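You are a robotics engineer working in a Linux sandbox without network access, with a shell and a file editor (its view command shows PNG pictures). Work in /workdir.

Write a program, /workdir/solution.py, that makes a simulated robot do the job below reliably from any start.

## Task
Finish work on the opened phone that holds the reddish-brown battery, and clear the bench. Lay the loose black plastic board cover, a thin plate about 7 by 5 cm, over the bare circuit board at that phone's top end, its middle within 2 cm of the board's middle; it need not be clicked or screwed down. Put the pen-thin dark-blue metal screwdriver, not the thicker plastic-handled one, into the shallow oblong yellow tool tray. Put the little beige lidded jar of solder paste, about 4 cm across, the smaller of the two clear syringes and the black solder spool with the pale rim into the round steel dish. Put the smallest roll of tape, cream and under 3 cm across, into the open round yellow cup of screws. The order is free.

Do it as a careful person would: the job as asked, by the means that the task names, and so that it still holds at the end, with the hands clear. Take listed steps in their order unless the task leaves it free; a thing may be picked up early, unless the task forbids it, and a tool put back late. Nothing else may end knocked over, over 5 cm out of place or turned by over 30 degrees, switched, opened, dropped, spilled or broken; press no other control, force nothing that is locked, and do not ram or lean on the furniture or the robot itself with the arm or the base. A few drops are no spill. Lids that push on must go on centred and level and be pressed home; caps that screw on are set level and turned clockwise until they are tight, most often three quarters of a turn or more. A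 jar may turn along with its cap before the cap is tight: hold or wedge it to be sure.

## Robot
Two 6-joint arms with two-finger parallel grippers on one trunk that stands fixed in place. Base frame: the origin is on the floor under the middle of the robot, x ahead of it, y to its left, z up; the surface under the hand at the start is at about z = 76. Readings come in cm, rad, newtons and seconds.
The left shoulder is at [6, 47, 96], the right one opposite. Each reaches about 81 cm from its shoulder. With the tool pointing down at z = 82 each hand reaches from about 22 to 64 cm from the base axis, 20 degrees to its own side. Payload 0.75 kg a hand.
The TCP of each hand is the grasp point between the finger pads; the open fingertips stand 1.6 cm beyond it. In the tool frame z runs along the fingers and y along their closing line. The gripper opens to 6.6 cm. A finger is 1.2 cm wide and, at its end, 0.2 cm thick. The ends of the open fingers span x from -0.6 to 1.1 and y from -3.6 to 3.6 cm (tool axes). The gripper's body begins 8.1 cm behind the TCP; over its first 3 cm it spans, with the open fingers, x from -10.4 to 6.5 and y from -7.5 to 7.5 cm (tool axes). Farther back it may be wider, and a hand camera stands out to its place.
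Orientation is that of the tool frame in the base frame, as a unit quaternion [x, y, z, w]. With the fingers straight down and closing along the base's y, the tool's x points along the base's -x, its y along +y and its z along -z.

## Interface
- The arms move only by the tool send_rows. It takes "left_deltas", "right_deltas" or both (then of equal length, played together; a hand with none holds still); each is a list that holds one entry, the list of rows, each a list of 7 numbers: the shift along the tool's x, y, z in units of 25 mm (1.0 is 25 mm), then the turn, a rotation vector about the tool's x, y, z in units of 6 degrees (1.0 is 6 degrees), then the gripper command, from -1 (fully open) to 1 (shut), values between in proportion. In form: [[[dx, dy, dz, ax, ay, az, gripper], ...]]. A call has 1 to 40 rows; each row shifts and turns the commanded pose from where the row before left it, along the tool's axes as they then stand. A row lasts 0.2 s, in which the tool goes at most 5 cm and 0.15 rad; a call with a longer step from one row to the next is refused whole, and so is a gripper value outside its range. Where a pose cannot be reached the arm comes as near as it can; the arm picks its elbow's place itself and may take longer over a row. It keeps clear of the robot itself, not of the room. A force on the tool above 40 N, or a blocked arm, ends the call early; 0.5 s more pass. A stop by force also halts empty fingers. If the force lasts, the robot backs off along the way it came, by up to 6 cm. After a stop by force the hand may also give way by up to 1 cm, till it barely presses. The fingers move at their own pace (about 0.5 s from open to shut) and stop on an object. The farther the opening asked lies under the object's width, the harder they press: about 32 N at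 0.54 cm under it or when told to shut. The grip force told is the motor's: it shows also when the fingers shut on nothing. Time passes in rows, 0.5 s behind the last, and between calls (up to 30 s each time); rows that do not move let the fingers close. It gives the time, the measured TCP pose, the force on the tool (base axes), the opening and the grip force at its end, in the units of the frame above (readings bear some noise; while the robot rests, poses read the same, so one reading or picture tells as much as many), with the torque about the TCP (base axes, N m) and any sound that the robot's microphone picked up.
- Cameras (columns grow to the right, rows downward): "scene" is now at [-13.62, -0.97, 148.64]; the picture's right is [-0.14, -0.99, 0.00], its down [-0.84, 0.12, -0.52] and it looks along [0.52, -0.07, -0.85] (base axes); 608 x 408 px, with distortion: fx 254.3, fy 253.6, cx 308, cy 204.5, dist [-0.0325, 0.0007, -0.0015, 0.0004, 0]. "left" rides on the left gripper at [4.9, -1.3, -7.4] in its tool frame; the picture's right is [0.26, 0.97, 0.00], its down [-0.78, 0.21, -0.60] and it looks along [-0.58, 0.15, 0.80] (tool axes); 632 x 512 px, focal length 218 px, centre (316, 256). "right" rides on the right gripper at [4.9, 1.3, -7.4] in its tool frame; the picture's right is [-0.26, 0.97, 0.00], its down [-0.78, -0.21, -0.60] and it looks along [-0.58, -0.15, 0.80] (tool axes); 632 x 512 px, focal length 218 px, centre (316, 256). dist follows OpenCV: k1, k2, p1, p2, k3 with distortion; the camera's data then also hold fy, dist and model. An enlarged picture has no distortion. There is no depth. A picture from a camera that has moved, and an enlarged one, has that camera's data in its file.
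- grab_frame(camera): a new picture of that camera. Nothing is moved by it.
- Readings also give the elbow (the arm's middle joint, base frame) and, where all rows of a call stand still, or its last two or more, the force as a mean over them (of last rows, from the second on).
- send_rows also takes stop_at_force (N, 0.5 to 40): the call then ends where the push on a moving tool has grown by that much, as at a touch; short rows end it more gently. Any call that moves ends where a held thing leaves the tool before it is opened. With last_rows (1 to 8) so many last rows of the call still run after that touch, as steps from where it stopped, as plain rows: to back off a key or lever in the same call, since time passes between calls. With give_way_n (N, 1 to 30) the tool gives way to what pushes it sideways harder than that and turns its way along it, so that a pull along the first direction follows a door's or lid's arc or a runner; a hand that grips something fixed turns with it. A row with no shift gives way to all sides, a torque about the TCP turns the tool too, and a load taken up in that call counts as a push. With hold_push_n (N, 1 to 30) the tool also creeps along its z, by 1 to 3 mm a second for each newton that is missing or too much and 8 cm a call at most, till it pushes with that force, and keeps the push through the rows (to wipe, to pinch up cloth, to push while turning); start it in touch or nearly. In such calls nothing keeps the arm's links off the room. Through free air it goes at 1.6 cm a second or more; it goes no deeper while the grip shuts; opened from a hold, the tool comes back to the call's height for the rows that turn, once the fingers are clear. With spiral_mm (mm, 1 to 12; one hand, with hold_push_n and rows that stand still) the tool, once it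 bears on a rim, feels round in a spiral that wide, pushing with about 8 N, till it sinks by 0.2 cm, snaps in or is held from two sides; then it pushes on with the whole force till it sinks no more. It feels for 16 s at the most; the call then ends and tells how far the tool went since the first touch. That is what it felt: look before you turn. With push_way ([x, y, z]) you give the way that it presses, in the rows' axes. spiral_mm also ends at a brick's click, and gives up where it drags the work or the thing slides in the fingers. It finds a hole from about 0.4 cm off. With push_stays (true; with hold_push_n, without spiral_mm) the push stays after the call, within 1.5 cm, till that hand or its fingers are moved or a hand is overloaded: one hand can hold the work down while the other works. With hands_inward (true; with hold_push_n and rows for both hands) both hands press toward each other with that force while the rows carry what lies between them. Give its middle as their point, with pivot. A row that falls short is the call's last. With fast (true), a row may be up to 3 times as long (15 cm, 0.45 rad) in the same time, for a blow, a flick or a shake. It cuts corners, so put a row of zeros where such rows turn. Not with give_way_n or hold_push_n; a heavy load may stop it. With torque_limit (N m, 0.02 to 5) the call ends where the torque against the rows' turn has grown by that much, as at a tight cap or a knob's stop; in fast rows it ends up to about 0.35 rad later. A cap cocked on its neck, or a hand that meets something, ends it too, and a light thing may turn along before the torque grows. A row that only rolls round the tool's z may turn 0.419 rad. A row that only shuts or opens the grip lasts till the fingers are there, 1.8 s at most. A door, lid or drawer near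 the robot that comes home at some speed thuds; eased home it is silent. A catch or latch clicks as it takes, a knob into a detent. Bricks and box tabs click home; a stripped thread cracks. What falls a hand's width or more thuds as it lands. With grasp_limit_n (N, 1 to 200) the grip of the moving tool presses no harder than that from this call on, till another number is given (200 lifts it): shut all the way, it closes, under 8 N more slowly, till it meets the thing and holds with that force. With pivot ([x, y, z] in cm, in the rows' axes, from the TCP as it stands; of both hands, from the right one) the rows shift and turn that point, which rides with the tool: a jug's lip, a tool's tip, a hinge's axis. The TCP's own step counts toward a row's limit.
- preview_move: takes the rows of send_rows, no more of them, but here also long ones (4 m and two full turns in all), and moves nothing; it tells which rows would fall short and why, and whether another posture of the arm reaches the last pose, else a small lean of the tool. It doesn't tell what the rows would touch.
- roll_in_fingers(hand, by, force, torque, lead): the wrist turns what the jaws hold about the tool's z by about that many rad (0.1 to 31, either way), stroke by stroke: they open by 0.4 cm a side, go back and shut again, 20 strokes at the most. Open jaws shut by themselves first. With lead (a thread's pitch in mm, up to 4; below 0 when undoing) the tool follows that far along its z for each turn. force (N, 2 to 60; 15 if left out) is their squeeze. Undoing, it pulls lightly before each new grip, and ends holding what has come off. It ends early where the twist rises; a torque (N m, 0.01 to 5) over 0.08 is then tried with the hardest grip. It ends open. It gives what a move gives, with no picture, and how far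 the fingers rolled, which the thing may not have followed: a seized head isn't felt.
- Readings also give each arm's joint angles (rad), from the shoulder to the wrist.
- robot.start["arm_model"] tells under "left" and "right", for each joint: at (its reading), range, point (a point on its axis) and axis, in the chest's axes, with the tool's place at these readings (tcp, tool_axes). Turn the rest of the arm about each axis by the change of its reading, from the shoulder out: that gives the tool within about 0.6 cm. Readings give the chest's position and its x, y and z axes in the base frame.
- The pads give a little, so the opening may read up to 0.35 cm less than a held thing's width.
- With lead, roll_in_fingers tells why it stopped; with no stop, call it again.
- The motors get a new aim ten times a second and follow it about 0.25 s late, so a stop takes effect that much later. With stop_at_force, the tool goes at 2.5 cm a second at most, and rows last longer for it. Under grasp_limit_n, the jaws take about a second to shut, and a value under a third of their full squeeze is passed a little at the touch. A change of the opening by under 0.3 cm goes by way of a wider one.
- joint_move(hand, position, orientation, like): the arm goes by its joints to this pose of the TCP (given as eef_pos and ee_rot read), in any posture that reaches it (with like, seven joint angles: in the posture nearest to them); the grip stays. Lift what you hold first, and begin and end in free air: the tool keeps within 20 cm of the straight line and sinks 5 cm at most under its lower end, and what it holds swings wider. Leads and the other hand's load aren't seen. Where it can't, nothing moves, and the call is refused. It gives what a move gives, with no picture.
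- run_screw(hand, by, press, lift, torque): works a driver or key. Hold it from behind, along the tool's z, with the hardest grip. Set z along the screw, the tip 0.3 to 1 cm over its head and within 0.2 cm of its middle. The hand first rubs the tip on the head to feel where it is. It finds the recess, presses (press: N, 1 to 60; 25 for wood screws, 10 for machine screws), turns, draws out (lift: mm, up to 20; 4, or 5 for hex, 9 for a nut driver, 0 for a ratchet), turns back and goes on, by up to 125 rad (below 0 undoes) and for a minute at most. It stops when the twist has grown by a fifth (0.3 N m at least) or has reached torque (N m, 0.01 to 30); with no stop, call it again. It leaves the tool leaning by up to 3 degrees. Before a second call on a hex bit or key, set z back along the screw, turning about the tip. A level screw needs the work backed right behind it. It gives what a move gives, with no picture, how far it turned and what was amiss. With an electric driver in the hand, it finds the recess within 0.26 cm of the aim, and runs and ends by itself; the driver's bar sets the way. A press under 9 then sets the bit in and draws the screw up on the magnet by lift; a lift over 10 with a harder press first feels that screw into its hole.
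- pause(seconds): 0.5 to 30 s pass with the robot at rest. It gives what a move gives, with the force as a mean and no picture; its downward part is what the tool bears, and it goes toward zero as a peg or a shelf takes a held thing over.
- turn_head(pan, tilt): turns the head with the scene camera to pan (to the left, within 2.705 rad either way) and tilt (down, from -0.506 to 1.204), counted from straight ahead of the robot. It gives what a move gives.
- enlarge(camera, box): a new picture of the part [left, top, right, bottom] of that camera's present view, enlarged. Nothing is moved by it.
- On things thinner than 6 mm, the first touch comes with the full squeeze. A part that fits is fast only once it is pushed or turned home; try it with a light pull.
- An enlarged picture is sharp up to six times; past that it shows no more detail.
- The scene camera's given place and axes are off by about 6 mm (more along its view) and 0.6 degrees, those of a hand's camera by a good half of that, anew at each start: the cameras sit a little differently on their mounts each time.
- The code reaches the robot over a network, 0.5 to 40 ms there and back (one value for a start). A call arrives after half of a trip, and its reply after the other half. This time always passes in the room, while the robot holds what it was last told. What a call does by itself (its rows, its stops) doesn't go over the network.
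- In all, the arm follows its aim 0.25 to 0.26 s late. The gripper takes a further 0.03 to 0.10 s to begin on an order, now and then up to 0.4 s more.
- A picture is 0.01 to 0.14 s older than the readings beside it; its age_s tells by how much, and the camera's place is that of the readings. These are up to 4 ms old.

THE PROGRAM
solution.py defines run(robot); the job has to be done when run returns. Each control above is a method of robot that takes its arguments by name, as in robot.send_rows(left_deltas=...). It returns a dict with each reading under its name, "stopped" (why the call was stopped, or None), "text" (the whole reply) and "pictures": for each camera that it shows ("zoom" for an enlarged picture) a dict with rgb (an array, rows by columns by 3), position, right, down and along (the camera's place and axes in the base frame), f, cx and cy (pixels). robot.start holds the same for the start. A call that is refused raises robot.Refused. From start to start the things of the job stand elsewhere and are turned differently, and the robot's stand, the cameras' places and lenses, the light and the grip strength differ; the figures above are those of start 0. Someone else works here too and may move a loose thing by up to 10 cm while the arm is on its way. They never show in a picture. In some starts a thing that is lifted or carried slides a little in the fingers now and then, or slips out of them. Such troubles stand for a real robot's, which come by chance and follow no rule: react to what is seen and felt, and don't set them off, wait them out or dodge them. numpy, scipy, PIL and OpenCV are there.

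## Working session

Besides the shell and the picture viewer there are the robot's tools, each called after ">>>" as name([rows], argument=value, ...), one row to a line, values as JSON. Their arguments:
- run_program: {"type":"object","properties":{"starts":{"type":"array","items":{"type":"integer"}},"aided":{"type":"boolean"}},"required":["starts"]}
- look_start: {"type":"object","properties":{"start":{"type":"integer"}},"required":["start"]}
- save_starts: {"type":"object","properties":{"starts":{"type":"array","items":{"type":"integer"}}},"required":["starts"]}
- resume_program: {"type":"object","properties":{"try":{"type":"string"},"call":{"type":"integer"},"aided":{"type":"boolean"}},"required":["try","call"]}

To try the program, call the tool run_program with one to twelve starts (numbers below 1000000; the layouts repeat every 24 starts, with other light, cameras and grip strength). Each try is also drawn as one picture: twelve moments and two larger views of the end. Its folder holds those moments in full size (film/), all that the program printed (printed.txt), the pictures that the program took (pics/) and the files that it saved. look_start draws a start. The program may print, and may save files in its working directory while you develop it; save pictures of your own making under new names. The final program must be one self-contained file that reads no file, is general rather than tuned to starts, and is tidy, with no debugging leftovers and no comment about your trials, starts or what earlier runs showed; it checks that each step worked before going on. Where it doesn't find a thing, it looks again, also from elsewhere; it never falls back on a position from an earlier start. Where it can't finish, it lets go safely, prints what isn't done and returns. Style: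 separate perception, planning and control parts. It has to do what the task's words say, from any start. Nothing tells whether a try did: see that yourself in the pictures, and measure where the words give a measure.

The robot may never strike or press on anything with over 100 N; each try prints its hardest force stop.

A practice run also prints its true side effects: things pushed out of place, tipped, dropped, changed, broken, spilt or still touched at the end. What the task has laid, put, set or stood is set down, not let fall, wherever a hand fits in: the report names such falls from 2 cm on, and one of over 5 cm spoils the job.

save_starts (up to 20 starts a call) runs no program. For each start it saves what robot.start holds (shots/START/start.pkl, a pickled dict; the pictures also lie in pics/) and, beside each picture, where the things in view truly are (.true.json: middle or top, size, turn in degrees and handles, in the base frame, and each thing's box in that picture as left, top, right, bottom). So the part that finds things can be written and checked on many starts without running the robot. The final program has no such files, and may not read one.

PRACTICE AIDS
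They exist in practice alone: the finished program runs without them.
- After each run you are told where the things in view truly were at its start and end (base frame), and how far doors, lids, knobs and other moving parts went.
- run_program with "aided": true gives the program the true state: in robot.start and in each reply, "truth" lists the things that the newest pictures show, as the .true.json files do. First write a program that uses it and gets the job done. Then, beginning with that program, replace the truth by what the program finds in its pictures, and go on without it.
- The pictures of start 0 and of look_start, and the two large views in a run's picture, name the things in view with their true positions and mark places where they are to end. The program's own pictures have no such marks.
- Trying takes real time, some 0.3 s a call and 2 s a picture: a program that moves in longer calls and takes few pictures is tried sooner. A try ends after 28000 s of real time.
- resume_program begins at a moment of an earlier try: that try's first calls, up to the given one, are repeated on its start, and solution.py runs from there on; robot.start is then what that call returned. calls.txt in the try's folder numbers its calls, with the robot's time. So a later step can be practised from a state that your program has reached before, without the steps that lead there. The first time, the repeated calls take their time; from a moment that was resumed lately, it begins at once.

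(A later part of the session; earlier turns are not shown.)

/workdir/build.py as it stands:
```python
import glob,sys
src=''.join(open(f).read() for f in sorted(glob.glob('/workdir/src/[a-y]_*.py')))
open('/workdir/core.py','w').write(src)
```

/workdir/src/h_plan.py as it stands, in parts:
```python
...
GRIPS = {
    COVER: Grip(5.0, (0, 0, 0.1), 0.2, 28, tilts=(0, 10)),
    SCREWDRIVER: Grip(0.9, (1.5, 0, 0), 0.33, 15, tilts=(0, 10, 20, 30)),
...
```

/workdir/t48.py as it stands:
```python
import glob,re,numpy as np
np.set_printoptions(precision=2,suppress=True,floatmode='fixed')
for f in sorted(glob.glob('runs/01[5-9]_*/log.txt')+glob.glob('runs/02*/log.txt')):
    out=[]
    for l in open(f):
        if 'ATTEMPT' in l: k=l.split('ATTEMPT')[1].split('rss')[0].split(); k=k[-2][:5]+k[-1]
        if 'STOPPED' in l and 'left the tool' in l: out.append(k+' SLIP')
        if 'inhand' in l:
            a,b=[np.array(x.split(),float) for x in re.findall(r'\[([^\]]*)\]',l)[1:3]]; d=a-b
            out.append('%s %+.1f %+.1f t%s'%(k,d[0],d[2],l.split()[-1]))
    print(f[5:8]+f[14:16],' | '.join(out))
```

>>> run_program(starts=[49,57,75,56,51,68], aided=true)

```text
start 49: the program ran to its end; ended at 151 s after 110 calls; force stops 0; side effects: none; picture: runs/022_start49/film.png
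truly, at the start (base frame, cm): board cover middle [30.0, 4.0, 76.1], turned -90.0 degrees; opened phone middle [38.8, 10.8, 76.4], turned -125.0 degrees; solder paste jar middle [26.5, 12.0, 77.4], turned -90.0 degrees; steel dish middle [28.0, -8.9, 77.8], turned -173.0 degrees; precision screwdriver middle [40.2, 0.4, 76.5], turned 68.0 degrees; tool tray middle [41.8, -8.6, 76.7], turned -90.0 degrees; solder spool middle [54.6, 0.9, 77.5], turned -90.0 degrees; small tape roll middle [36.4, 0.4, 76.5], turned -89.0 degrees; screw cup middle [41.2, 23.7, 77.7], turned -90.0 degrees; earbud wire middle [36.9, 30.0, 110.2]; earbud middle [37.0, 29.8, 104.9], turned -92.0 degrees; neckband pod middle [36.8, 30.0, 117.2], turned -180.0 degrees; neckband pod middle [33.1, 31.1, 102.9], turned 138.0 degrees; neckband earphones middle [34.2, 30.7, 118.6]; charging cable middle [40.8, 34.0, 104.4]; charging cable middle [47.0, 31.3, 109.8]
truly, at the end (base frame, cm): board cover middle [42.5, 7.8, 77.0], turned -125.0 degrees; opened phone middle [39.0, 10.7, 76.4], turned -124.0 degrees; solder paste jar middle [26.5, 12.0, 77.4], turned -90.0 degrees; steel dish middle [28.0, -8.9, 77.8], turned -173.0 degrees; precision screwdriver middle [40.2, 0.4, 76.5], turned 68.0 degrees; tool tray middle [41.8, -8.6, 76.7], turned -90.0 degrees; small syringe middle [50.8, 0.3, 77.5], turned -88.0 degrees; solder spool middle [54.6, 0.9, 77.5], turned -90.0 degrees; small tape roll middle [36.4, 0.4, 76.5], turned -89.0 degrees; screw cup middle [41.2, 23.7, 77.7], turned -90.0 degrees; neckband pod middle [33.1, 31.1, 102.9], turned 138.0 degrees; earbud middle [37.0, 29.8, 104.9], turned -92.0 degrees; earbud wire middle [36.9, 30.0, 110.2]; neckband earphones middle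 [34.2, 30.7, 118.6]; lid middle [26.5, 12.0, 78.5], turned -90.0 degrees; iron cord middle [26.2, -21.3, 75.6]
truly, parts that move: heat dial turns from -110 (shut) to 110 (open) degrees: -110 at the start, -110 to -110 on the way, -110 at the end; station power switch turns from 12 (shut) to -12 (open) degrees: 12 at the start, 12 to 12 on the way, 12 at the end; right bench drawer slides from 0 (shut) to 277 (open) mm: 0 at the start, 0 to 0 on the way, 0 at the end; phone power key slides from 0 (shut) to 1 (open) mm: -0 at the start, -0 to -0 on the way, -0 at the end; syringe plunger slides from 0 (shut) to 25 (open) mm: -0 at the start, -0 to -0 on the way, -0 at the end
All six things are in their places.
[2]

start 57: the program ran to its end; ended at 92 s after 78 calls; force stops 0; side effects: none; picture: runs/022_start57/film.png
truly, at the start (base frame, cm): board cover middle [30.0, 4.0, 76.1], turned -90.0 degrees; opened phone middle [38.8, 10.8, 76.4], turned -125.0 degrees; solder paste jar middle [26.5, 12.0, 77.4], turned -90.0 degrees; steel dish middle [27.6, -5.2, 77.8], turned 84.0 degrees; precision screwdriver middle [40.2, 0.4, 76.5], turned 68.0 degrees; tool tray middle [41.8, -8.6, 76.7], turned -90.0 degrees; small syringe middle [50.8, 0.3, 77.5], turned -88.0 degrees; solder spool middle [54.6, 0.9, 77.5], turned -90.0 degrees; small tape roll middle [36.4, 0.3, 76.5], turned -89.0 degrees; screw cup middle [41.2, 23.7, 77.7], turned -90.0 degrees; neckband pod middle [33.1, 31.0, 102.9], turned 138.0 degrees; earbud middle [37.0, 29.8, 104.9], turned -92.0 degrees; charging cable middle [40.8, 34.0, 104.4]; neckband earphones middle [34.2, 30.7, 118.6]; charging cable middle [47.0, 31.3, 109.8]; charging cable middle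 [47.1, 32.2, 107.0]
truly, at the end (base frame, cm): board cover middle [42.5, 7.2, 76.8], turned -125.0 degrees; opened phone middle [38.8, 10.8, 76.4], turned -125.0 degrees; solder paste jar middle [26.5, 12.0, 77.4], turned -90.0 degrees; steel dish middle [27.6, -5.2, 77.8], turned 84.0 degrees; precision screwdriver middle [40.2, 0.4, 76.5], turned 68.0 degrees; tool tray middle [41.8, -8.6, 76.7], turned -90.0 degrees; small syringe middle [50.8, 0.3, 77.5], turned -88.0 degrees; solder spool middle [54.6, 0.9, 77.5], turned -90.0 degrees; small tape roll middle [36.4, 0.3, 76.5], turned -89.0 degrees; screw cup middle [41.2, 23.7, 77.7], turned -90.0 degrees; neckband pod middle [33.1, 31.0, 102.9], turned 138.0 degrees; earbud middle [37.0, 29.8, 104.9], turned -92.0 degrees; neckband earphones middle [34.2, 30.7, 118.6]; earbud wire middle [36.9, 30.0, 110.2]; neckband pod middle [36.8, 30.0, 117.2], turned -180.0 degrees; iron cord middle [26.2, -21.4, 75.6]
truly, parts that move: right bench drawer slides from 0 (shut) to 277 (open) mm: 0 at the start, 0 to 0 on the way, 0 at the end; phone power key slides from 0 (shut) to 1 (open) mm: -0 at the start, -0 to -0 on the way, -0 at the end; syringe plunger slides from 0 (shut) to 25 (open) mm: -0 at the start, -0 to -0 on the way, -0 at the end
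All six things are in their places.
[1]

start 75: the program ran to its end; ended at 97 s after 79 calls; force stops 0; side effects: none; picture: runs/022_start75/film.png
truly, at the start (base frame, cm): board cover middle [30.0, -6.0, 76.1], turned -90.0 degrees; opened phone middle [38.8, 0.8, 76.4], turned -125.0 degrees; solder paste jar middle [26.5, 2.0, 77.4], turned -90.0 degrees; steel dish middle [27.2, -15.4, 77.8], turned 0.0 degrees; precision screwdriver middle [40.2, -9.6, 76.5], turned 68.0 degrees; tool tray middle [41.8, -18.6, 76.7], turned -90.0 degrees; small syringe middle [50.7, -9.7, 77.5], turned -88.0 degrees; solder spool middle [54.6, -9.1, 77.5], turned -90.0 degrees; small tape roll middle [36.4, -9.7, 76.5], turned -89.0 degrees; screw cup middle [41.2, 13.7, 77.7], turned -90.0 degrees; earbud wire middle [36.9, 20.0, 110.2]; neckband earphones middle [34.2, 20.7, 118.6]; earbud middle [37.0, 19.8, 104.9], turned -92.0 degrees; neckband pod middle [33.1, 21.0, 102.9], turned 138.0 degrees; open charger box middle [45.0, -34.0, 83.1], turned -98.0 degrees; lid middle [39.2, -25.7, 80.5], turned 75.0 degrees
truly, at the end (base frame, cm): board cover middle [42.9, -2.7, 76.7], turned -121.0 degrees; opened phone middle [38.9, 0.9, 76.4], turned -124.0 degrees; solder paste jar middle [26.5, 2.0, 77.4], turned -90.0 degrees; steel dish middle [27.2, -15.4, 77.8], turned 0.0 degrees; precision screwdriver middle [40.2, -9.6, 76.5], turned 68.0 degrees; tool tray middle [41.8, -18.6, 76.7], turned -90.0 degrees; small syringe middle [50.7, -9.7, 77.5], turned -88.0 degrees; solder spool middle [54.6, -9.1, 77.5], turned -90.0 degrees; small tape roll middle [36.4, -9.7, 76.5], turned -89.0 degrees; screw cup middle [41.2, 13.7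, 77.7], turned -90.0 degrees; neckband pod middle [33.1, 21.0, 102.9], turned 138.0 degrees; earbud middle [37.0, 19.8, 104.9], turned -92.0 degrees; neckband earphones middle [34.2, 20.7, 118.6]; earbud wire middle [36.9, 20.0, 110.2]; neckband pod middle [36.8, 20.0, 117.2], turned -180.0 degrees; iron cord middle [26.2, -31.4, 75.6]
truly, parts that move: station power switch turns from 12 (shut) to -12 (open) degrees: 12 at the start, 12 to 12 on the way, 12 at the end; right bench drawer slides from 0 (shut) to 277 (open) mm: 0 at the start, 0 to 0 on the way, 0 at the end
All six things are in their places.
[1]

start 56: the program ran to its end; ended at 99 s after 78 calls; force stops 0; side effects: none; picture: runs/022_start56/film.png
truly, at the start (base frame, cm): board cover middle [30.0, -1.0, 76.1], turned -90.0 degrees; opened phone middle [38.8, 5.8, 76.4], turned -125.0 degrees; solder paste jar middle [26.5, 7.0, 77.4], turned -90.0 degrees; steel dish middle [28.3, -11.0, 77.8], turned 97.0 degrees; precision screwdriver middle [40.2, -4.6, 76.5], turned 68.0 degrees; tool tray middle [41.8, -13.6, 76.7], turned -90.0 degrees; small syringe middle [50.8, -4.7, 77.5], turned -88.0 degrees; solder spool middle [54.6, -4.1, 77.5], turned -90.0 degrees; small tape roll middle [36.4, -4.7, 76.5], turned -89.0 degrees; screw cup middle [41.2, 18.7, 77.7], turned -90.0 degrees; neckband pod middle [33.1, 26.0, 102.9], turned 138.0 degrees; earbud middle [37.0, 24.8, 104.9], turned -92.0 degrees; lid middle [39.2, -20.7, 80.5], turned 75.0 degrees; neckband earphones middle [34.2, 25.7, 118.6]; flux tub middle [39.2, -20.7, 79.4], turned 75.0 degrees; station power switch middle [41.1, -24.5, 79.0], turned to 12.0 degrees (shut 12.0, open -12.0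)
truly, at the end (base frame, cm): board cover middle [42.6, 2.2, 76.8], turned -125.0 degrees; opened phone middle [38.8, 5.8, 76.4], turned -125.0 degrees; solder paste jar middle [26.5, 7.0, 77.4], turned -90.0 degrees; steel dish middle [28.3, -11.0, 77.8], turned 97.0 degrees; precision screwdriver middle [40.2, -4.6, 76.5], turned 68.0 degrees; tool tray middle [41.8, -13.6, 76.7], turned -90.0 degrees; small syringe middle [50.8, -4.7, 77.5], turned -88.0 degrees; solder spool middle [54.6, -4.1, 77.5], turned -90.0 degrees; small tape roll middle [36.4, -4.7, 76.5], turned -89.0 degrees; screw cup middle [41.2, 18.7, 77.7], turned -90.0 degrees; neckband pod middle [33.1, 26.0, 102.9], turned 138.0 degrees; earbud middle [37.0, 24.8, 104.9], turned -92.0 degrees; neckband earphones middle [34.2, 25.7, 118.6]; earbud wire middle [36.9, 25.0, 110.2]; iron cord middle [26.2, -26.4, 75.6]; charging cable middle [40.8, 29.0, 104.4]
truly, parts that move: station power switch turns from 12 (shut) to -12 (open) degrees: 12 at the start, 12 to 12 on the way, 12 at the end; right bench drawer slides from 0 (shut) to 277 (open) mm: 0 at the start, 0 to 0 on the way, 0 at the end; syringe plunger slides from 0 (shut) to 25 (open) mm: -0 at the start, -0 to -0 on the way, -0 at the end
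All six things are in their places.
[1]

start 51: the program ran to its end; ended at 97 s after 79 calls; force stops 0; side effects: none; picture: runs/022_start51/film.png
truly, at the start (base frame, cm): board cover middle [30.0, -6.0, 76.1], turned -90.0 degrees; opened phone middle [38.8, 0.8, 76.4], turned -125.0 degrees; solder paste jar middle [26.5, 2.0, 77.4], turned -90.0 degrees; steel dish middle [27.2, -15.4, 77.8], turned 0.0 degrees; precision screwdriver middle [40.2, -9.6, 76.5], turned 68.0 degrees; tool tray middle [41.8, -18.6, 76.7], turned -90.0 degrees; small syringe middle [50.7, -9.7, 77.5], turned -88.0 degrees; solder spool middle [54.6, -9.1, 77.5], turned -90.0 degrees; small tape roll middle [36.4, -9.7, 76.5], turned -89.0 degrees; screw cup middle [41.2, 13.7, 77.7], turned -90.0 degrees; neckband pod middle [33.1, 21.0, 102.9], turned 138.0 degrees; earbud middle [37.0, 19.8, 104.9], turned -92.0 degrees; charging cable middle [40.8, 24.0, 104.4]; neckband pod middle [36.8, 20.0, 117.2], turned -180.0 degrees; neckband earphones middle [34.2, 20.7, 118.6]; lid middle [39.2, -25.7, 80.5], turned 75.0 degrees
truly, at the end (base frame, cm): board cover middle [42.6, -2.6, 76.8], turned -126.0 degrees; opened phone middle [38.8, 0.8, 76.4], turned -125.0 degrees; solder paste jar middle [26.5, 2.0, 77.4], turned -90.0 degrees; steel dish middle [27.2, -15.4, 77.8], turned 0.0 degrees; precision screwdriver middle [40.2, -9.6, 76.5], turned 68.0 degrees; tool tray middle [41.8, -18.6, 76.7], turned -90.0 degrees; small syringe middle [50.7, -9.7, 77.5], turned -88.0 degrees; solder spool middle [54.6, -9.1, 77.5], turned -90.0 degrees; small tape roll middle [36.4, -9.7, 76.5], turned -89.0 degrees; screw cup middle [41.2, 13.7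, 77.7], turned -90.0 degrees; neckband pod middle [33.1, 21.0, 102.9], turned 138.0 degrees; earbud middle [37.0, 19.8, 104.9], turned -92.0 degrees; neckband earphones middle [34.2, 20.7, 118.6]; earbud wire middle [36.9, 20.0, 110.2]; neckband pod middle [36.8, 20.0, 117.2], turned -180.0 degrees; iron cord middle [26.2, -31.4, 75.6]
truly, parts that move: station power switch turns from 12 (shut) to -12 (open) degrees: 12 at the start, 12 to 12 on the way, 12 at the end; heat dial turns from -110 (shut) to 110 (open) degrees: -110 at the start, -110 to -110 on the way, -110 at the end; tweezer leg turns from 0 (shut) to 2 (open) degrees: -0 at the start, -0 to -0 on the way, -0 at the end; tweezer leg turns from 0 (shut) to 2 (open) degrees: -0 at the start, -0 to -0 on the way, -0 at the end; right bench drawer slides from 0 (shut) to 277 (open) mm: 0 at the start, 0 to 0 on the way, 0 at the end; syringe plunger slides from 0 (shut) to 25 (open) mm: -0 at the start, -0 to -0 on the way, -0 at the end
All six things are in their places.
[1]

start 68: the program ran to its end; ended at 92 s after 78 calls; force stops 0; side effects: none; picture: runs/022_start68/film.png
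truly, at the start (base frame, cm): board cover middle [30.0, 4.0, 76.1], turned -90.0 degrees; opened phone middle [38.8, 10.8, 76.4], turned -125.0 degrees; solder paste jar middle [26.5, 12.0, 77.4], turned -90.0 degrees; steel dish middle [27.4, -6.9, 77.8], turned -96.0 degrees; precision screwdriver middle [40.2, 0.4, 76.5], turned 68.0 degrees; tool tray middle [41.8, -8.6, 76.7], turned -90.0 degrees; small syringe middle [50.8, 0.3, 77.5], turned -88.0 degrees; solder spool middle [54.6, 0.9, 77.5], turned -90.0 degrees; small tape roll middle [36.4, 0.3, 76.5], turned -89.0 degrees; screw cup middle [41.2, 23.7, 77.7], turned -90.0 degrees; neckband pod middle [33.1, 31.0, 102.9], turned 138.0 degrees; earbud middle [37.0, 29.8, 104.9], turned -92.0 degrees; lid middle [39.2, -15.7, 80.5], turned 75.0 degrees; open charger box middle [45.0, -24.0, 83.1], turned -98.0 degrees; charging cable middle [40.8, 34.0, 104.4]; flux tub middle [39.2, -15.7, 79.4], turned 75.0 degrees
truly, at the end (base frame, cm): board cover middle [42.6, 7.5, 77.0], turned -125.0 degrees; opened phone middle [38.8, 10.8, 76.4], turned -125.0 degrees; solder paste jar middle [26.5, 12.0, 77.4], turned -90.0 degrees; steel dish middle [27.4, -6.9, 77.8], turned -96.0 degrees; precision screwdriver middle [40.2, 0.4, 76.5], turned 68.0 degrees; tool tray middle [41.8, -8.6, 76.7], turned -90.0 degrees; small syringe middle [50.8, 0.3, 77.5], turned -88.0 degrees; solder spool middle [54.6, 0.9, 77.5], turned -90.0 degrees; small tape roll middle [36.4, 0.3, 76.5], turned -89.0 degrees; screw cup middle [41.2, 23.7, 77.7], turned -90.0 degrees; neckband pod middle [33.1, 31.0, 102.9], turned 138.0 degrees; iron cord middle [26.2, -21.4, 75.6]; lid middle [26.5, 12.0, 78.5], turned -90.0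 degrees; soldering iron middle [31.2, -38.4, 78.6], turned -110.0 degrees; charging cable middle [40.8, 34.0, 104.4]; phone plug middle [31.2, 29.6, 76.3], turned 2.0 degrees
truly, parts that move: station power switch turns from 12 (shut) to -12 (open) degrees: 12 at the start, 12 to 12 on the way, 12 at the end; heat dial turns from -110 (shut) to 110 (open) degrees: -110 at the start, -110 to -110 on the way, -110 at the end; right bench drawer slides from 0 (shut) to 277 (open) mm: 0 at the start, 0 to 0 on the way, 0 at the end; syringe plunger slides from 0 (shut) to 25 (open) mm: -0 at the start, -0 to -0 on the way, -0 at the end; phone power key slides from 0 (shut) to 1 (open) mm: -0 at the start, -0 to -0 on the way, -0 at the end
All six things are in their places.
[1]
```

```bash
cd /workdir; f(){ awk -v a=$2 -v b=$3 '{n=substr($1,2)+0; if(n>=a&&n<=b)print}' runs/$1/log.txt | grep -E "PLAN|grip.*\(0|TROUBLE in at|STOPPED|inhand|SOUND|FORCED|found board" | cut -c1-200; }; f 022_start49 46 162; for r in 57 75 56 51 68; do f 022_start$r 50 162; done
```

```text
[46 44] PLAN board cover left costs 0.60 0.88 pick [29.89  4.18 77.49] tilt 10.0->90 xh -89.6 put [42.68  7.56 78.69] tilt 10.0->55 xh -124.9 [ 3.9  -3.33  1.2 ] 1.3s
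[55 76]   grip left (0, 28) -> 4.97 26.4 [29.95  4.16 77.67] tilt 9.8->88 xh -90.2 F [1.0, -4.1, 9.4]
[57 81] STOPPED send_rows stopped in row 14 (left hand): the held thing left the tool; the commanded pose is now the measured one
[59 83]   grip left (0, 28) -> 0.02 25.8 [41.04  7.12 80.51] tilt 9.8->59 xh -121.7 F [0.5, -1.0, -0.4]
[63 87] TROUBLE in attempt : the left arm stopped: stopped in row 14 (left hand): the held thing left the tool; the commanded pose is now the measured one
[76 100]   found board cover [39.63  6.74 77.1 ] yaw 60.9 pitch 0.0 sc 0.45 [0.45, 0.13]
[76 100] PLAN board cover left costs 0.56 1.16 pick [39.35  6.24 78.47] tilt 10.0->60 xh 60.9 put [42.48  7.27 78.57] tilt 10.0->55 xh 55.3 [ 4.08 -3.07  1.2 ] 1.5s
[86 127]   grip left (0, 28) -> 4.93 25.6 [39.53  6.3  78.39] tilt 10.1->62 xh 60.6 F [1.0, -2.3, 8.6]
[89 130]   inhand true [0.25 0.03 1.57] expected [ 0.46 -0.    1.29] -124.0 1
[110 150]   found board cover [42.65  7.83 76.37] yaw 57.9 pitch 5.2 sc 0.50 [0.5, 0.16, 0.13]
[55 67]   grip left (0, 28) -> 4.93 25.1 [29.9   3.26 77.61] tilt 9.6->88 xh 90.2 F [-1.7, 1.7, 13.7]
[58 73]   inhand true [ 0.45 -0.06  1.53] expected [0.51 0.   1.62] -125.0 0
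[78 92]   found board cover [43.27  8.01 76.15] yaw 54.8 pitch -0.6 sc 0.49 [0.49]
[55 71]   grip right (0, 28) -> 4.94 26.1 [29.82 -5.54 77.65] tilt 10.8->89 xh -89.6 F [-1.1, -1.1, 10.1]
[58 77]   inhand true [ 0.65 -0.02  1.38] expected [ 0.72 -0.    1.44] -124.0 0
[79 97]   found board cover [42.46 -2.43 77.13] yaw 57.2 pitch 3.4 sc 0.50 [0.5]
[55 73]   grip right (0, 28) -> 4.96 25.5 [30.19 -0.75 77.71] tilt 10.6->88 xh -90.3 F [3.3, 6.2, 10.8]
[58 79]   inhand true [ 0.33 -0.11  1.49] expected [ 0.49 -0.    1.55] -125.0 1
[78 98]   found board cover [43.08  3.07 76.68] yaw 51.4 pitch -5.7 sc 0.51 [0.51]
[55 70]   grip right (0, 28) -> 4.93 31.1 [29.76 -5.98 77.64] tilt 10.1->90 xh -90.2 F [-4.9, -7.7, 11.6]
[58 76]   inhand true [ 0.18 -0.15  1.45] expected [0.33 0.   1.5 ] -125.0 0
[79 97]   found board cover [42.23 -2.64 76.82] yaw 52.7 pitch -1.7 sc 0.59 [0.59]
[55 68]   grip left (0, 28) -> 4.98 25.2 [29.78  3.44 77.54] tilt 9.6->91 xh 89.8 F [-3.6, 5.0, 11.5]
[58 74]   inhand true [ 0.31 -0.03  1.36] expected [ 0.43 -0.    1.54] -125.0 0
[78 92]   found board cover [42.52  7.66 76.93] yaw 60.6 pitch 8.0 sc 0.53 [0.53, 0.18]
```

```bash
cd /workdir && rm -f only.txt slip.txt && sed -i 's/COVER: Grip(5.0, (0, 0, 0.1), 0.2, 28,/COVER: Grip(5.0, (0, 0, 0.1), 0.2, 20,/' src/h_plan.py && python3 build.py && rm -rf src_old3 && cp -r src src_old3
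```

```text
(no output)
```

>>> run_program(starts=[69,70,71,72,73,99], aided=true)

```text
start 69: the program ran to its end; ended at 453 s after 245 calls; force stops 0; side effects: none; picture: runs/023_start69/film.png
truly, at the start (base frame, cm): board cover middle [30.0, 4.0, 76.1], turned -90.0 degrees; opened phone middle [38.8, 10.8, 76.4], turned -125.0 degrees; solder paste jar middle [26.5, 12.0, 77.4], turned -90.0 degrees; steel dish middle [27.4, -6.4, 77.8], turned -7.0 degrees; precision screwdriver middle [40.2, 0.4, 76.5], turned 68.0 degrees; tool tray middle [41.8, -8.6, 76.7], turned -90.0 degrees; solder spool middle [54.6, 0.9, 77.5], turned -90.0 degrees; small tape roll middle [36.4, 0.4, 76.5], turned -89.0 degrees; screw cup middle [41.2, 23.7, 77.7], turned -90.0 degrees; earbud middle [37.0, 29.8, 104.9], turned -92.0 degrees; neckband pod middle [33.1, 31.1, 102.9], turned 138.0 degrees; neckband pod middle [36.8, 30.0, 117.2], turned -180.0 degrees; neckband earphones middle [34.2, 30.7, 118.6]; charging cable middle [40.8, 34.0, 104.4]; charging cable middle [47.0, 31.3, 109.8]; charging cable middle [47.1, 32.2, 107.0]
truly, at the end (base frame, cm): board cover middle [42.9, 7.5, 76.8], turned -124.0 degrees; opened phone middle [39.1, 11.1, 76.4], turned -124.0 degrees; solder paste jar middle [27.6, -8.7, 77.8], turned -88.0 degrees; steel dish middle [28.1, -6.3, 77.8], turned -5.0 degrees; precision screwdriver middle [41.5, -9.0, 77.1], turned 126.0 degrees; tool tray middle [41.8, -8.6, 76.7], turned -90.0 degrees; small syringe middle [25.9, -5.2, 76.9], turned -12.0 degrees; solder spool middle [27.9, -4.6, 77.9], turned -49.0 degrees; small tape roll middle [41.9, 24.3, 77.1], turned -15.0 degrees; screw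 cup middle [41.2, 23.7, 77.7], turned -90.0 degrees; neckband pod middle [33.1, 31.1, 102.9], turned 138.0 degrees; earbud middle [37.0, 29.8, 104.9], turned -92.0 degrees; neckband earphones middle [34.2, 30.7, 118.6]; earbud wire middle [36.9, 30.0, 110.2]; neckband pod middle [36.8, 30.0, 117.2], turned -180.0 degrees; iron cord middle [26.2, -21.3, 75.6]
truly, parts that move: heat dial turns from -110 (shut) to 110 (open) degrees: -110 at the start, -110 to -110 on the way, -110 at the end; syringe plunger slides from 0 (shut) to 25 (open) mm: -0 at the start, -0 to -0 on the way, -0 at the end; right bench drawer slides from 0 (shut) to 277 (open) mm: 0 at the start, 0 to 0 on the way, 0 at the end; phone power key slides from 0 (shut) to 1 (open) mm: -0 at the start, -0 to -0 on the way, -0 at the end
All six things are in their places.
[1, 1, 1, 1, 1, 1]

start 70: the program ran to its end; ended at 480 s after 267 calls; force stops 0; side effects: none; picture: runs/023_start70/film.png
truly, at the start (base frame, cm): board cover middle [30.0, 4.0, 76.1], turned -90.0 degrees; opened phone middle [38.8, 10.8, 76.4], turned -125.0 degrees; solder paste jar middle [26.5, 12.0, 77.4], turned -90.0 degrees; steel dish middle [27.9, -5.8, 77.8], turned 95.0 degrees; precision screwdriver middle [40.2, 0.4, 76.5], turned 68.0 degrees; tool tray middle [41.8, -8.6, 76.7], turned -90.0 degrees; solder spool middle [54.6, 0.9, 77.5], turned -90.0 degrees; small tape roll middle [36.4, 0.3, 76.5], turned -89.0 degrees; screw cup middle [41.2, 23.7, 77.7], turned -90.0 degrees; neckband pod middle [33.1, 31.0, 102.9], turned 138.0 degrees; earbud middle [37.0, 29.8, 104.9], turned -92.0 degrees; charging cable middle [40.8, 34.0, 104.4]; neckband earphones middle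 [34.2, 30.7, 118.6]; phone plug middle [45.5, 31.3, 91.8], turned 116.0 degrees; lid middle [39.2, -15.7, 80.5], turned 75.0 degrees; charging cable middle [47.1, 32.2, 107.0]
truly, at the end (base frame, cm): board cover middle [42.7, 7.1, 76.8], turned -125.0 degrees; opened phone middle [38.8, 10.8, 76.4], turned -125.0 degrees; solder paste jar middle [30.1, -5.3, 77.8], turned -150.0 degrees; steel dish middle [27.9, -5.7, 77.8], turned 94.0 degrees; precision screwdriver middle [41.6, -8.6, 77.2], turned 127.0 degrees; tool tray middle [41.8, -8.6, 76.7], turned -90.0 degrees; small syringe middle [28.2, -8.1, 76.9], turned -92.0 degrees; solder spool middle [25.8, -5.3, 77.9], turned 19.0 degrees; small tape roll middle [41.3, 23.6, 77.1], turned -30.0 degrees; screw cup middle [41.2, 23.7, 77.7], turned -90.0 degrees; neckband pod middle [33.1, 31.0, 102.9], turned 138.0 degrees; earbud middle [37.0, 29.8, 104.9], turned -92.0 degrees; iron cord middle [26.2, -21.4, 75.6]; soldering iron middle [31.2, -38.4, 78.6], turned -110.0 degrees; charging cable middle [40.8, 34.0, 104.4]; phone plug middle [31.2, 29.6, 76.3], turned 2.0 degrees
truly, parts that move: heat dial turns from -110 (shut) to 110 (open) degrees: -110 at the start, -110 to -110 on the way, -110 at the end; syringe plunger slides from 0 (shut) to 25 (open) mm: -0 at the start, -0 to -0 on the way, -0 at the end; right bench drawer slides from 0 (shut) to 277 (open) mm: 0 at the start, 0 to 0 on the way, 0 at the end; phone power key slides from 0 (shut) to 1 (open) mm: -0 at the start, -0 to -0 on the way, -0 at the end
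All six things are in their places.
[1, 1, 2, 1, 1, 1]

start 71: the program ran to its end; ended at 428 s after 243 calls; force stops 0; side effects: none; picture: runs/023_start71/film.png
truly, at the start (base frame, cm): board cover middle [30.0, -1.0, 76.1], turned -90.0 degrees; opened phone middle [38.8, 5.8, 76.4], turned -125.0 degrees; solder paste jar middle [26.5, 7.0, 77.4], turned -90.0 degrees; steel dish middle [27.8, -13.5, 77.8], turned 8.0 degrees; precision screwdriver middle [40.2, -4.6, 76.5], turned 68.0 degrees; tool tray middle [41.8, -13.6, 76.7], turned -90.0 degrees; small syringe middle [50.8, -4.7, 77.5], turned -88.0 degrees; solder spool middle [54.6, -4.1, 77.5], turned -90.0 degrees; small tape roll middle [36.4, -4.7, 76.5], turned -89.0 degrees; screw cup middle [41.2, 18.7, 77.7], turned -90.0 degrees; earbud wire middle [36.9, 25.0, 110.2]; neckband pod middle [33.1, 26.0, 102.9], turned 138.0 degrees; earbud middle [37.0, 24.8, 104.9], turned -92.0 degrees; neckband earphones middle [34.2, 25.7, 118.6]; lid middle [39.2, -20.7, 80.5], turned 75.0 degrees; flux tub middle [39.2, -20.7, 79.4], turned 75.0 degrees
truly, at the end (base frame, cm): board cover middle [42.8, 2.5, 76.8], turned -125.0 degrees; opened phone middle [38.8, 5.8, 76.4], turned -125.0 degrees; solder paste jar middle [29.2, -11.5, 77.8], turned -100.0 degrees; steel dish middle [28.1, -13.6, 77.8], turned 11.0 degrees; precision screwdriver middle [41.5, -13.9, 77.2], turned 127.0 degrees; tool tray middle [41.8, -13.6, 76.7], turned -90.0 degrees; small syringe middle [26.6, -12.4, 76.8], turned -21.0 degrees; solder spool middle [29.1, -14.9, 77.9], turned 171.0 degrees; small tape roll middle [41.7, 18.8, 76.9], turned -27.0 degrees; screw cup middle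 [41.2, 18.7, 77.7], turned -90.0 degrees; neckband pod middle [33.1, 26.0, 102.9], turned 138.0 degrees; earbud middle [37.0, 24.8, 104.9], turned -92.0 degrees; neckband earphones middle [34.2, 25.7, 118.6]; iron cord middle [26.2, -26.4, 75.6]; syringe plunger middle [26.1, -13.7, 76.9], slid to -0.0 (shut 0.0, open 2.5); charging cable middle [40.8, 29.0, 104.4]
truly, parts that move: heat dial turns from -110 (shut) to 110 (open) degrees: -110 at the start, -110 to -110 on the way, -110 at the end; syringe plunger slides from 0 (shut) to 25 (open) mm: -0 at the start, -0 to -0 on the way, -0 at the end; right bench drawer slides from 0 (shut) to 277 (open) mm: 0 at the start, 0 to 0 on the way, 0 at the end
All six things are in their places.
[1, 1, 1, 1, 1, 1]

start 72: the program ran to its end; ended at 495 s after 273 calls; force stops 0; side effects: none; picture: runs/023_start72/film.png
truly, at the start (base frame, cm): board cover middle [30.0, 4.0, 76.1], turned -90.0 degrees; opened phone middle [38.8, 10.8, 76.4], turned -125.0 degrees; solder paste jar middle [26.5, 12.0, 77.4], turned -90.0 degrees; steel dish middle [27.8, -6.1, 77.8], turned -167.0 degrees; precision screwdriver middle [40.2, 0.4, 76.5], turned 68.0 degrees; tool tray middle [41.8, -8.6, 76.7], turned -90.0 degrees; small syringe middle [50.8, 0.3, 77.5], turned -88.0 degrees; solder spool middle [54.6, 0.9, 77.5], turned -90.0 degrees; small tape roll middle [36.4, 0.3, 76.5], turned -89.0 degrees; screw cup middle [41.2, 23.7, 77.7], turned -90.0 degrees; earbud middle [37.0, 29.8, 104.9], turned -92.0 degrees; neckband pod middle [33.1, 31.0, 102.9], turned 138.0 degrees; earbud wire middle [36.9, 30.0, 110.2]; charging cable middle [40.8, 34.0, 104.4]; neckband earphones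 middle [34.2, 30.7, 118.6]; charging cable middle [47.0, 31.3, 109.8]
truly, at the end (base frame, cm): board cover middle [42.5, 7.3, 76.8], turned -125.0 degrees; opened phone middle [38.8, 10.8, 76.4], turned -125.0 degrees; solder paste jar middle [30.1, -5.8, 77.8], turned -149.0 degrees; steel dish middle [27.7, -5.7, 77.8], turned -168.0 degrees; precision screwdriver middle [41.8, -8.7, 77.2], turned 127.0 degrees; tool tray middle [41.8, -8.6, 76.7], turned -90.0 degrees; small syringe middle [28.2, -7.9, 76.8], turned -88.0 degrees; solder spool middle [26.0, -6.0, 77.9], turned 41.0 degrees; small tape roll middle [41.6, 24.4, 76.9], turned -56.0 degrees; screw cup middle [41.2, 23.6, 77.7], turned -89.0 degrees; neckband pod middle [33.1, 31.0, 102.9], turned 138.0 degrees; earbud middle [37.0, 29.8, 104.9], turned -92.0 degrees; neckband earphones middle [34.2, 30.7, 118.6]; earbud wire middle [36.9, 30.0, 110.2]; iron cord middle [26.2, -21.4, 75.6]; soldering iron middle [31.2, -38.4, 78.6], turned -110.0 degrees
truly, parts that move: syringe plunger slides from 0 (shut) to 25 (open) mm: -0 at the start, -0 to -0 on the way, -0 at the end; right bench drawer slides from 0 (shut) to 277 (open) mm: 0 at the start, 0 to 0 on the way, 0 at the end; phone power key slides from 0 (shut) to 1 (open) mm: -0 at the start, -0 to -0 on the way, -0 at the end
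All six things are in their places.
[1, 1, 1, 1, 1, 2]

start 73: the program ran to its end; ended at 431 s after 241 calls; force stops 0; side effects: none; picture: runs/023_start73/film.png
truly, at the start (base frame, cm): board cover middle [30.0, 4.0, 76.1], turned -90.0 degrees; opened phone middle [38.8, 10.8, 76.4], turned -125.0 degrees; solder paste jar middle [26.5, 12.0, 77.4], turned -90.0 degrees; steel dish middle [28.0, -8.9, 77.8], turned -173.0 degrees; precision screwdriver middle [40.2, 0.4, 76.5], turned 68.0 degrees; tool tray middle [41.8, -8.6, 76.7], turned -90.0 degrees; small syringe middle [50.8, 0.3, 77.5], turned -88.0 degrees; solder spool middle [54.6, 0.9, 77.5], turned -90.0 degrees; small tape roll middle [36.4, 0.4, 76.5], turned -89.0 degrees; screw cup middle [41.2, 23.7, 77.7], turned -90.0 degrees; earbud middle [37.0, 29.8, 104.9], turned -92.0 degrees; neckband pod middle [33.1, 31.1, 102.9], turned 138.0 degrees; earbud wire middle [36.9, 30.0, 110.2]; lid middle [39.2, -15.7, 80.5], turned 75.0 degrees; flux tub middle [39.2, -15.7, 79.4], turned 75.0 degrees; plastic clip middle [38.0, -11.2, 76.5], turned -10.0 degrees
truly, at the end (base frame, cm): board cover middle [42.8, 7.2, 76.8], turned -125.0 degrees; opened phone middle [38.8, 10.8, 76.4], turned -125.0 degrees; solder paste jar middle [30.3, -8.1, 77.8], turned -152.0 degrees; steel dish middle [27.8, -8.4, 77.8], turned -174.0 degrees; precision screwdriver middle [41.5, -8.3, 77.1], turned 53.0 degrees; tool tray middle [41.8, -8.6, 76.7], turned -90.0 degrees; small syringe middle [28.1, -10.8, 76.8], turned -95.0 degrees; solder spool middle [25.9, -7.6, 77.9], turned 15.0 degrees; small tape roll middle [41.8, 23.7, 76.9], turned -10.0 degrees; screw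 cup middle [41.2, 23.7, 77.7], turned -90.0 degrees; iron cord middle [26.2, -21.3, 75.6]; charging cable middle [40.8, 34.0, 104.4]; soldering iron middle [31.2, -38.4, 78.6], turned -110.0 degrees; phone plug middle [31.2, 29.6, 76.3], turned 2.0 degrees; syringe plunger middle [26.7, -10.7, 76.9], slid to 0.0 (shut 0.0, open 2.5); display glass middle [32.7, -21.9, 76.1], turned -80.0 degrees
truly, parts that move: syringe plunger slides from 0 (shut) to 25 (open) mm: -0 at the start, -0 to -0 on the way, 0 at the end; phone power key slides from 0 (shut) to 1 (open) mm: -0 at the start, -0 to -0 on the way, -0 at the end
All six things are in their places.
[1, 1, 1, 1, 1, 1]

start 99: the program ran to its end; ended at 536 s after 302 calls; force stops 0; side effects: none; picture: runs/023_start99/film.png
truly, at the start (base frame, cm): board cover middle [30.0, -6.0, 76.1], turned -90.0 degrees; opened phone middle [38.8, 0.8, 76.4], turned -125.0 degrees; steel dish middle [27.2, -15.4, 77.8], turned 0.0 degrees; precision screwdriver middle [40.2, -9.6, 76.5], turned 68.0 degrees; tool tray middle [41.8, -18.6, 76.7], turned -90.0 degrees; small syringe middle [50.7, -9.7, 77.5], turned -88.0 degrees; solder spool middle [54.6, -9.1, 77.5], turned -90.0 degrees; small tape roll middle [36.4, -9.7, 76.5], turned -89.0 degrees; screw cup middle [41.2, 13.7, 77.7], turned -90.0 degrees; earbud wire middle [36.9, 20.0, 110.2]; earbud middle [37.0, 19.8, 104.9], turned -92.0 degrees; neckband pod middle [33.1, 21.0, 102.9], turned 138.0 degrees; neckband earphones middle [34.2, 20.7, 118.6]; charging cable middle [40.8, 24.0, 104.4]; charging cable middle [47.0, 21.3, 109.8]; open charger box middle [45.0, -34.0, 83.1], turned -98.0 degrees
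truly, at the end (base frame, cm): board cover middle [42.9, -2.4, 76.8], turned -124.0 degrees; opened phone middle [38.8, 0.8, 76.4], turned -125.0 degrees; solder paste jar middle [25.1, -14.3, 77.8], turned -72.0 degrees; steel dish middle [27.5, -14.9, 77.8], turned 7.0 degrees; precision screwdriver middle [41.6, -18.6, 77.1], turned 54.0 degrees; tool tray middle [41.8, -18.6, 76.7], turned -90.0 degrees; small syringe middle [28.2, -17.2, 76.8], turned -88.0 degrees; solder spool middle [29.0, -13.9, 77.9], turned -126.0 degrees; small tape roll middle [41.7, 14.8, 77.1], turned -132.0 degrees; screw cup middle [41.2, 13.7, 77.7], turned -90.0 degrees; neckband pod middle [33.1, 21.0, 102.9], turned 138.0 degrees; earbud middle [37.0, 19.8, 104.9], turned -92.0 degrees; neckband earphones middle [34.2, 20.7, 118.6]; earbud wire middle [36.9, 20.0, 110.2]; lid middle [25.1, -14.3, 78.9], turned -72.0 degrees; neckband pod middle [36.8, 20.0, 117.2], turned -180.0 degrees
truly, parts that move: heat dial turns from -110 (shut) to 110 (open) degrees: -110 at the start, -110 to -110 on the way, -110 at the end; syringe plunger slides from 0 (shut) to 25 (open) mm: -0 at the start, -0 to -0 on the way, 0 at the end; right bench drawer slides from 0 (shut) to 277 (open) mm: 0 at the start, 0 to 0 on the way, 0 at the end
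All six things are in their places.
[1, 1, 2, 1, 2, 1]
```

```bash
cd /workdir; grep -E "TROUBLE in attempt|UNSURE|END|STOPPED" runs/023_*/log.txt | cut -c10-200; python3 t48.py | tail -6
```

```text
start69/log.txt:[123 229] STOPPED send_rows stopped in row 15 (left hand): the held thing left the tool; the commanded pose is now the measured one
start69/log.txt:[129 235] TROUBLE in attempt : the left arm stopped: stopped in row 15 (left hand): the held thing left the tool; the commanded pose is now the measured one
start69/log.txt:[245 452] END real 934 cpu 209
start70/log.txt:[185 339] TROUBLE in attempt : the board cover is no longer where it was
start70/log.txt:[267 480] END real 858 cpu 219
start71/log.txt:[243 428] END real 776 cpu 198
start72/log.txt:[219 407] STOPPED send_rows stopped in row 10 (right hand): the held thing left the tool; the commanded pose is now the measured one
start72/log.txt:[225 413] TROUBLE in attempt : the right arm stopped: stopped in row 10 (right hand): the held thing left the tool; the commanded pose is now the measured one
start72/log.txt:[273 494] END real 938 cpu 226
start73/log.txt:[241 431] END real 860 cpu 204
start99/log.txt:[122 217] STOPPED send_rows stopped in row 10 (right hand): the held thing left the tool; the commanded pose is now the measured one
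start99/log.txt:[128 223] TROUBLE in attempt : the right arm stopped: stopped in row 10 (right hand): the held thing left the tool; the commanded pose is now the measured one
start99/log.txt:[218 392] STOPPED send_rows stopped in row 11 (right hand): the held thing left the tool; the commanded pose is now the measured one
start99/log.txt:[224 398] TROUBLE in attempt : the right arm stopped: stopped in row 11 (right hand): the held thing left the tool; the commanded pose is now the measured one
start99/log.txt:[302 536] END real 936 cpu 248
02369 screw1 +0.2 +0.0 t3 | roll1 -0.1 +0.2 t24 | cover1 SLIP | syrin1 +0.3 +0.3 t9 | jar1 -0.1 +0.1 t0 | spool1 -0.7 +0.1 t1
02370 screw1 +0.1 +0.1 t2 | roll1 -0.1 +0.1 t18 | cover1 -0.1 -0.0 t1 | syrin1 +0.2 +0.1 t55 | jar1 -0.1 +0.0 t0 | spool1 -0.3 -0.1 t1
02371 screw1 +0.0 +0.0 t0 | roll1 +0.0 +0.2 t14 | cover1 -0.3 -0.1 t1 | syrin1 +0.2 +0.2 t8 | jar1 -0.1 +0.1 t0 | spool1 -0.3 -0.4 t2
02372 screw1 +0.1 +0.1 t9 | roll1 -0.2 +0.1 t24 | cover1 +0.0 -0.0 t0 | syrin1 +0.1 +0.1 t50 | jar1 -0.0 +0.0 t0 | spool1 SLIP | spool2 -0.2 -0.2 t6
02373 screw1 +0.1 +0.0 t5 | roll1 -0.2 +0.0 t11 | cover1 +0.1 +0.0 t0 | syrin1 +0.2 +0.0 t30 | jar1 -0.2 +0.1 t1 | spool1 -0.5 -0.2 t1
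02399 screw1 +0.2 +0.1 t1 | roll1 -0.2 +0.1 t12 | cover1 SLIP | cover2 -0.2 +0.1 t0 | syrin1 +0.1 +0.2 t8 | jar1 SLIP | jar2 -0.0 +0.3 t4 | spool1 -0.3 -0.2 t1
```

View /workdir/runs/023_start99/film.png

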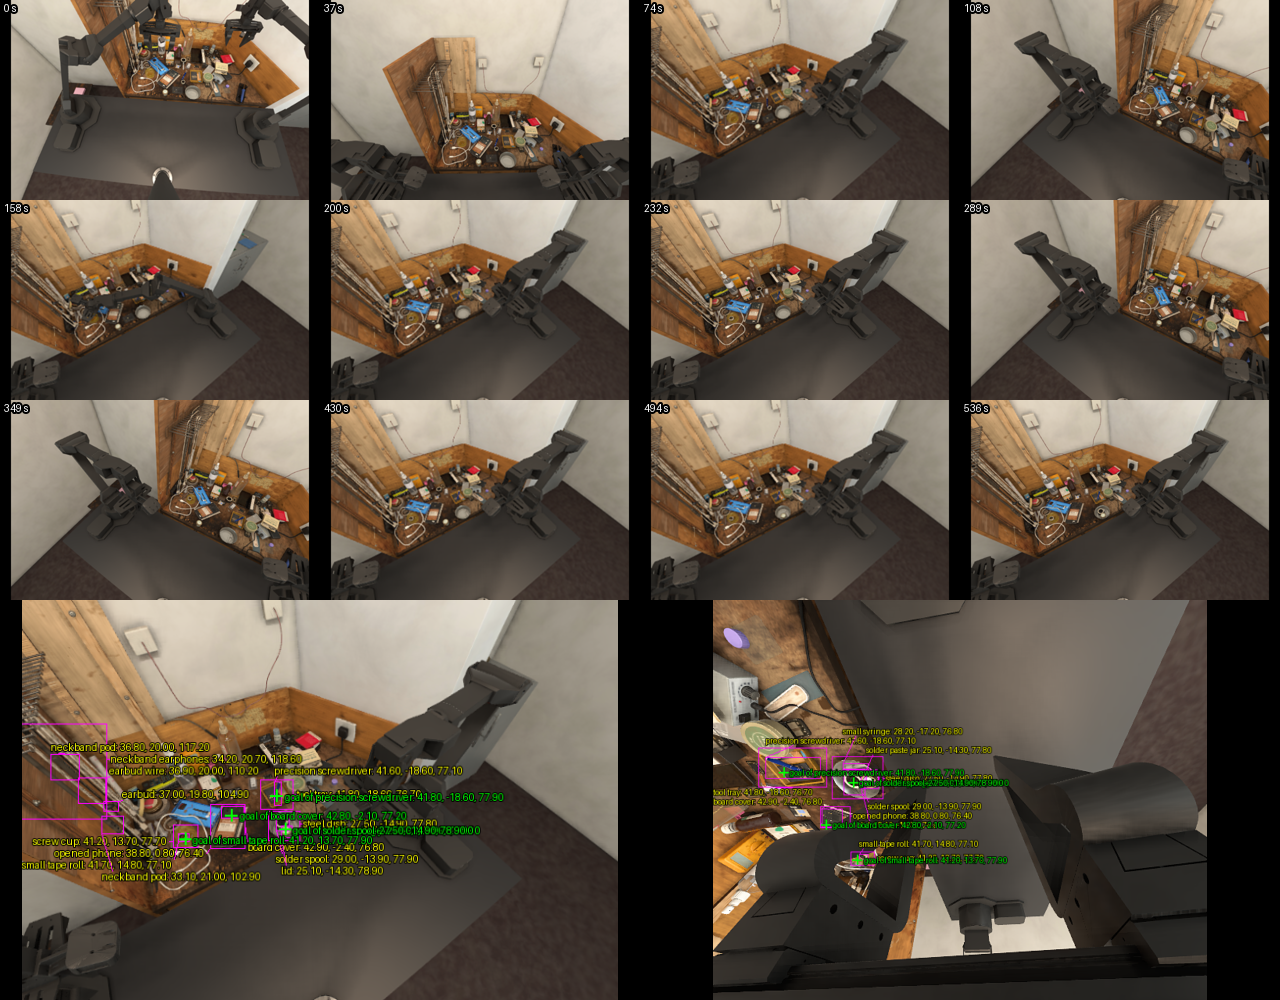

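```bash
cd /workdir && for r in 69 70 71 72 73 99; do echo == $r; grep -E "found board|confirm.*board" runs/023_start$r/log.txt | tail -n +4| cut -c1-150; done
```

```text
== 69
[117 218]   confirm board cover [30.    3.99 76.  ] yaw 90.0 pitch 0.0 sc 0.63 | from board cover [30.  4. 76.] yaw 90.0 pitch 0.0 sc 0.64 [(117, [30.
[142 246]   found board cover [42.    7.51 77.92] yaw 63.6 pitch 9.7 sc 0.48 [0.48, 0.12, 0.12]
[178 312]   found board cover [42.84  7.62 76.92] yaw 62.3 pitch 7.4 sc 0.49 [0.49, 0.12]
[212 381]   found board cover [42.21  7.55 77.7 ] yaw 60.0 pitch 7.4 sc 0.51 [0.51, 0.12, 0.1]
[245 452]   found board cover [42.85  7.61 76.89] yaw 59.6 pitch 7.4 sc 0.51 [0.51, 0.13]
== 70
[116 212]   confirm board cover [29.89  3.93 76.  ] yaw 90.0 pitch 0.0 sc 0.59 | from board cover [29.91  3.93 76.  ] yaw 90.0 pitch 0.0 sc 0.62 [(116
[144 244]   found board cover [43.06  7.84 76.69] yaw 53.1 pitch -4.6 sc 0.49 [0.49]
[180 311]   found board cover [40.42  7.14 79.54] yaw 57.9 pitch 5.7 sc 0.43 [0.43]
[183 336]   confirm None | from board cover [40.42  7.14 79.54] yaw 57.9 pitch 5.7 sc 0.43  0.0s
[198 349]   found board cover [43.08  7.85 76.66] yaw 53.5 pitch -4.0 sc 0.49 [0.49, 0.1]
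[232 411]   found board cover [43.13  7.86 76.61] yaw 53.9 pitch -3.4 sc 0.49 [0.49]
[267 480]   found board cover [43.08  7.85 76.66] yaw 53.1 pitch -4.0 sc 0.48 [0.48]
== 71
[116 214]   confirm board cover [29.91 -1.08 76.  ] yaw 90.0 pitch 0.0 sc 0.60 | from board cover [29.92 -1.07 76.  ] yaw 90.0 pitch 0.0 sc 0.61 [(116
[144 245]   found board cover [42.22  2.44 77.26] yaw 58.3 pitch 4.0 sc 0.58 [0.58, 0.13]
[178 309]   found board cover [42.63  2.56 76.88] yaw 60.5 pitch 8.0 sc 0.56 [0.56, 0.13]
[211 368]   found board cover [42.3   2.39 77.12] yaw 56.3 pitch 2.3 sc 0.55 [0.55, 0.13]
[243 428]   found board cover [42.15  2.43 77.34] yaw 57.8 pitch 4.0 sc 0.55 [0.55, 0.13]
== 72
[115 212]   confirm board cover [29.89  4.04 76.  ] yaw 90.0 pitch 0.0 sc 0.61 | from board cover [29.87  4.02 76.  ] yaw 90.0 pitch 0.0 sc 0.64 [(115
[143 242]   found board cover [42.05  7.37 77.11] yaw 57.4 pitch 2.9 sc 0.52 [0.52, 0.15]
[176 305]   found board cover [42.27  7.37 76.85] yaw 56.6 pitch 2.3 sc 0.52 [0.52]
[208 368]   found board cover [42.67  7.35 76.6 ] yaw 56.1 pitch 2.9 sc 0.53 [0.53]
[238 424]   found board cover [42.74  7.37 76.26] yaw 56.5 pitch 2.9 sc 0.53 [0.53]
[273 494]   found board cover [42.5   7.54 76.99] yaw 60.4 pitch 9.7 sc 0.49 [0.49]
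== 73
[116 213]   confirm board cover [29.86  3.97 76.  ] yaw 90.4 pitch 0.0 sc 0.56 | from board cover [29.86  3.99 76.  ] yaw 90.0 pitch 0.0 sc 0.61 [(116
[144 242]   found board cover [42.59  7.24 76.57] yaw 56.9 pitch 2.9 sc 0.53 [0.53, 0.13]
[177 306]   found board cover [42.63  7.23 76.54] yaw 56.6 pitch 2.3 sc 0.52 [0.52, 0.14]
[209 367]   found board cover [42.64  7.28 76.56] yaw 55.8 pitch 1.7 sc 0.55 [0.55, 0.15]
[241 431]   found board cover [42.56  7.26 76.64] yaw 57.2 pitch 4.0 sc 0.51 [0.51, 0.14]
== 99
[116 207]   confirm board cover [29.97 -6.05 76.  ] yaw 90.0 pitch 0.0 sc 0.53 | from board cover [29.97 -6.05 76.  ] yaw 90.0 pitch 0.0 sc 0.62 [(116
[141 232]   found board cover [29.94 -6.22 76.  ] yaw 87.8 pitch 0.0 sc 0.60 [0.6]
[144 257]   confirm board cover [29.96 -6.28 76.  ] yaw 87.8 pitch 0.0 sc 0.60 | from board cover [29.94 -6.22 76.  ] yaw 87.8 pitch 0.0 sc 0.60 [(144
[146 259]   confirm board cover [29.96 -6.26 76.  ] yaw 87.4 pitch 0.0 sc 0.56 | from board cover [29.96 -6.28 76.  ] yaw 87.8 pitch 0.0 sc 0.60 [(146
[174 291]   found board cover [42.98 -2.48 76.42] yaw 54.3 pitch -0.6 sc 0.63 [0.63]
[206 351]   found board cover [43.03 -2.49 76.37] yaw 54.3 pitch 0.0 sc 0.63 [0.63]
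[237 407]   found board cover [42.62 -2.5  76.88] yaw 55.2 pitch -0.6 sc 0.61 [0.61]
[269 468]   found board cover [42.99 -2.49 76.42] yaw 53.9 pitch -0.6 sc 0.63 [0.63]
[302 536]   found board cover [42.99 -2.47 76.42] yaw 54.7 pitch 0.6 sc 0.62 [0.62]
```

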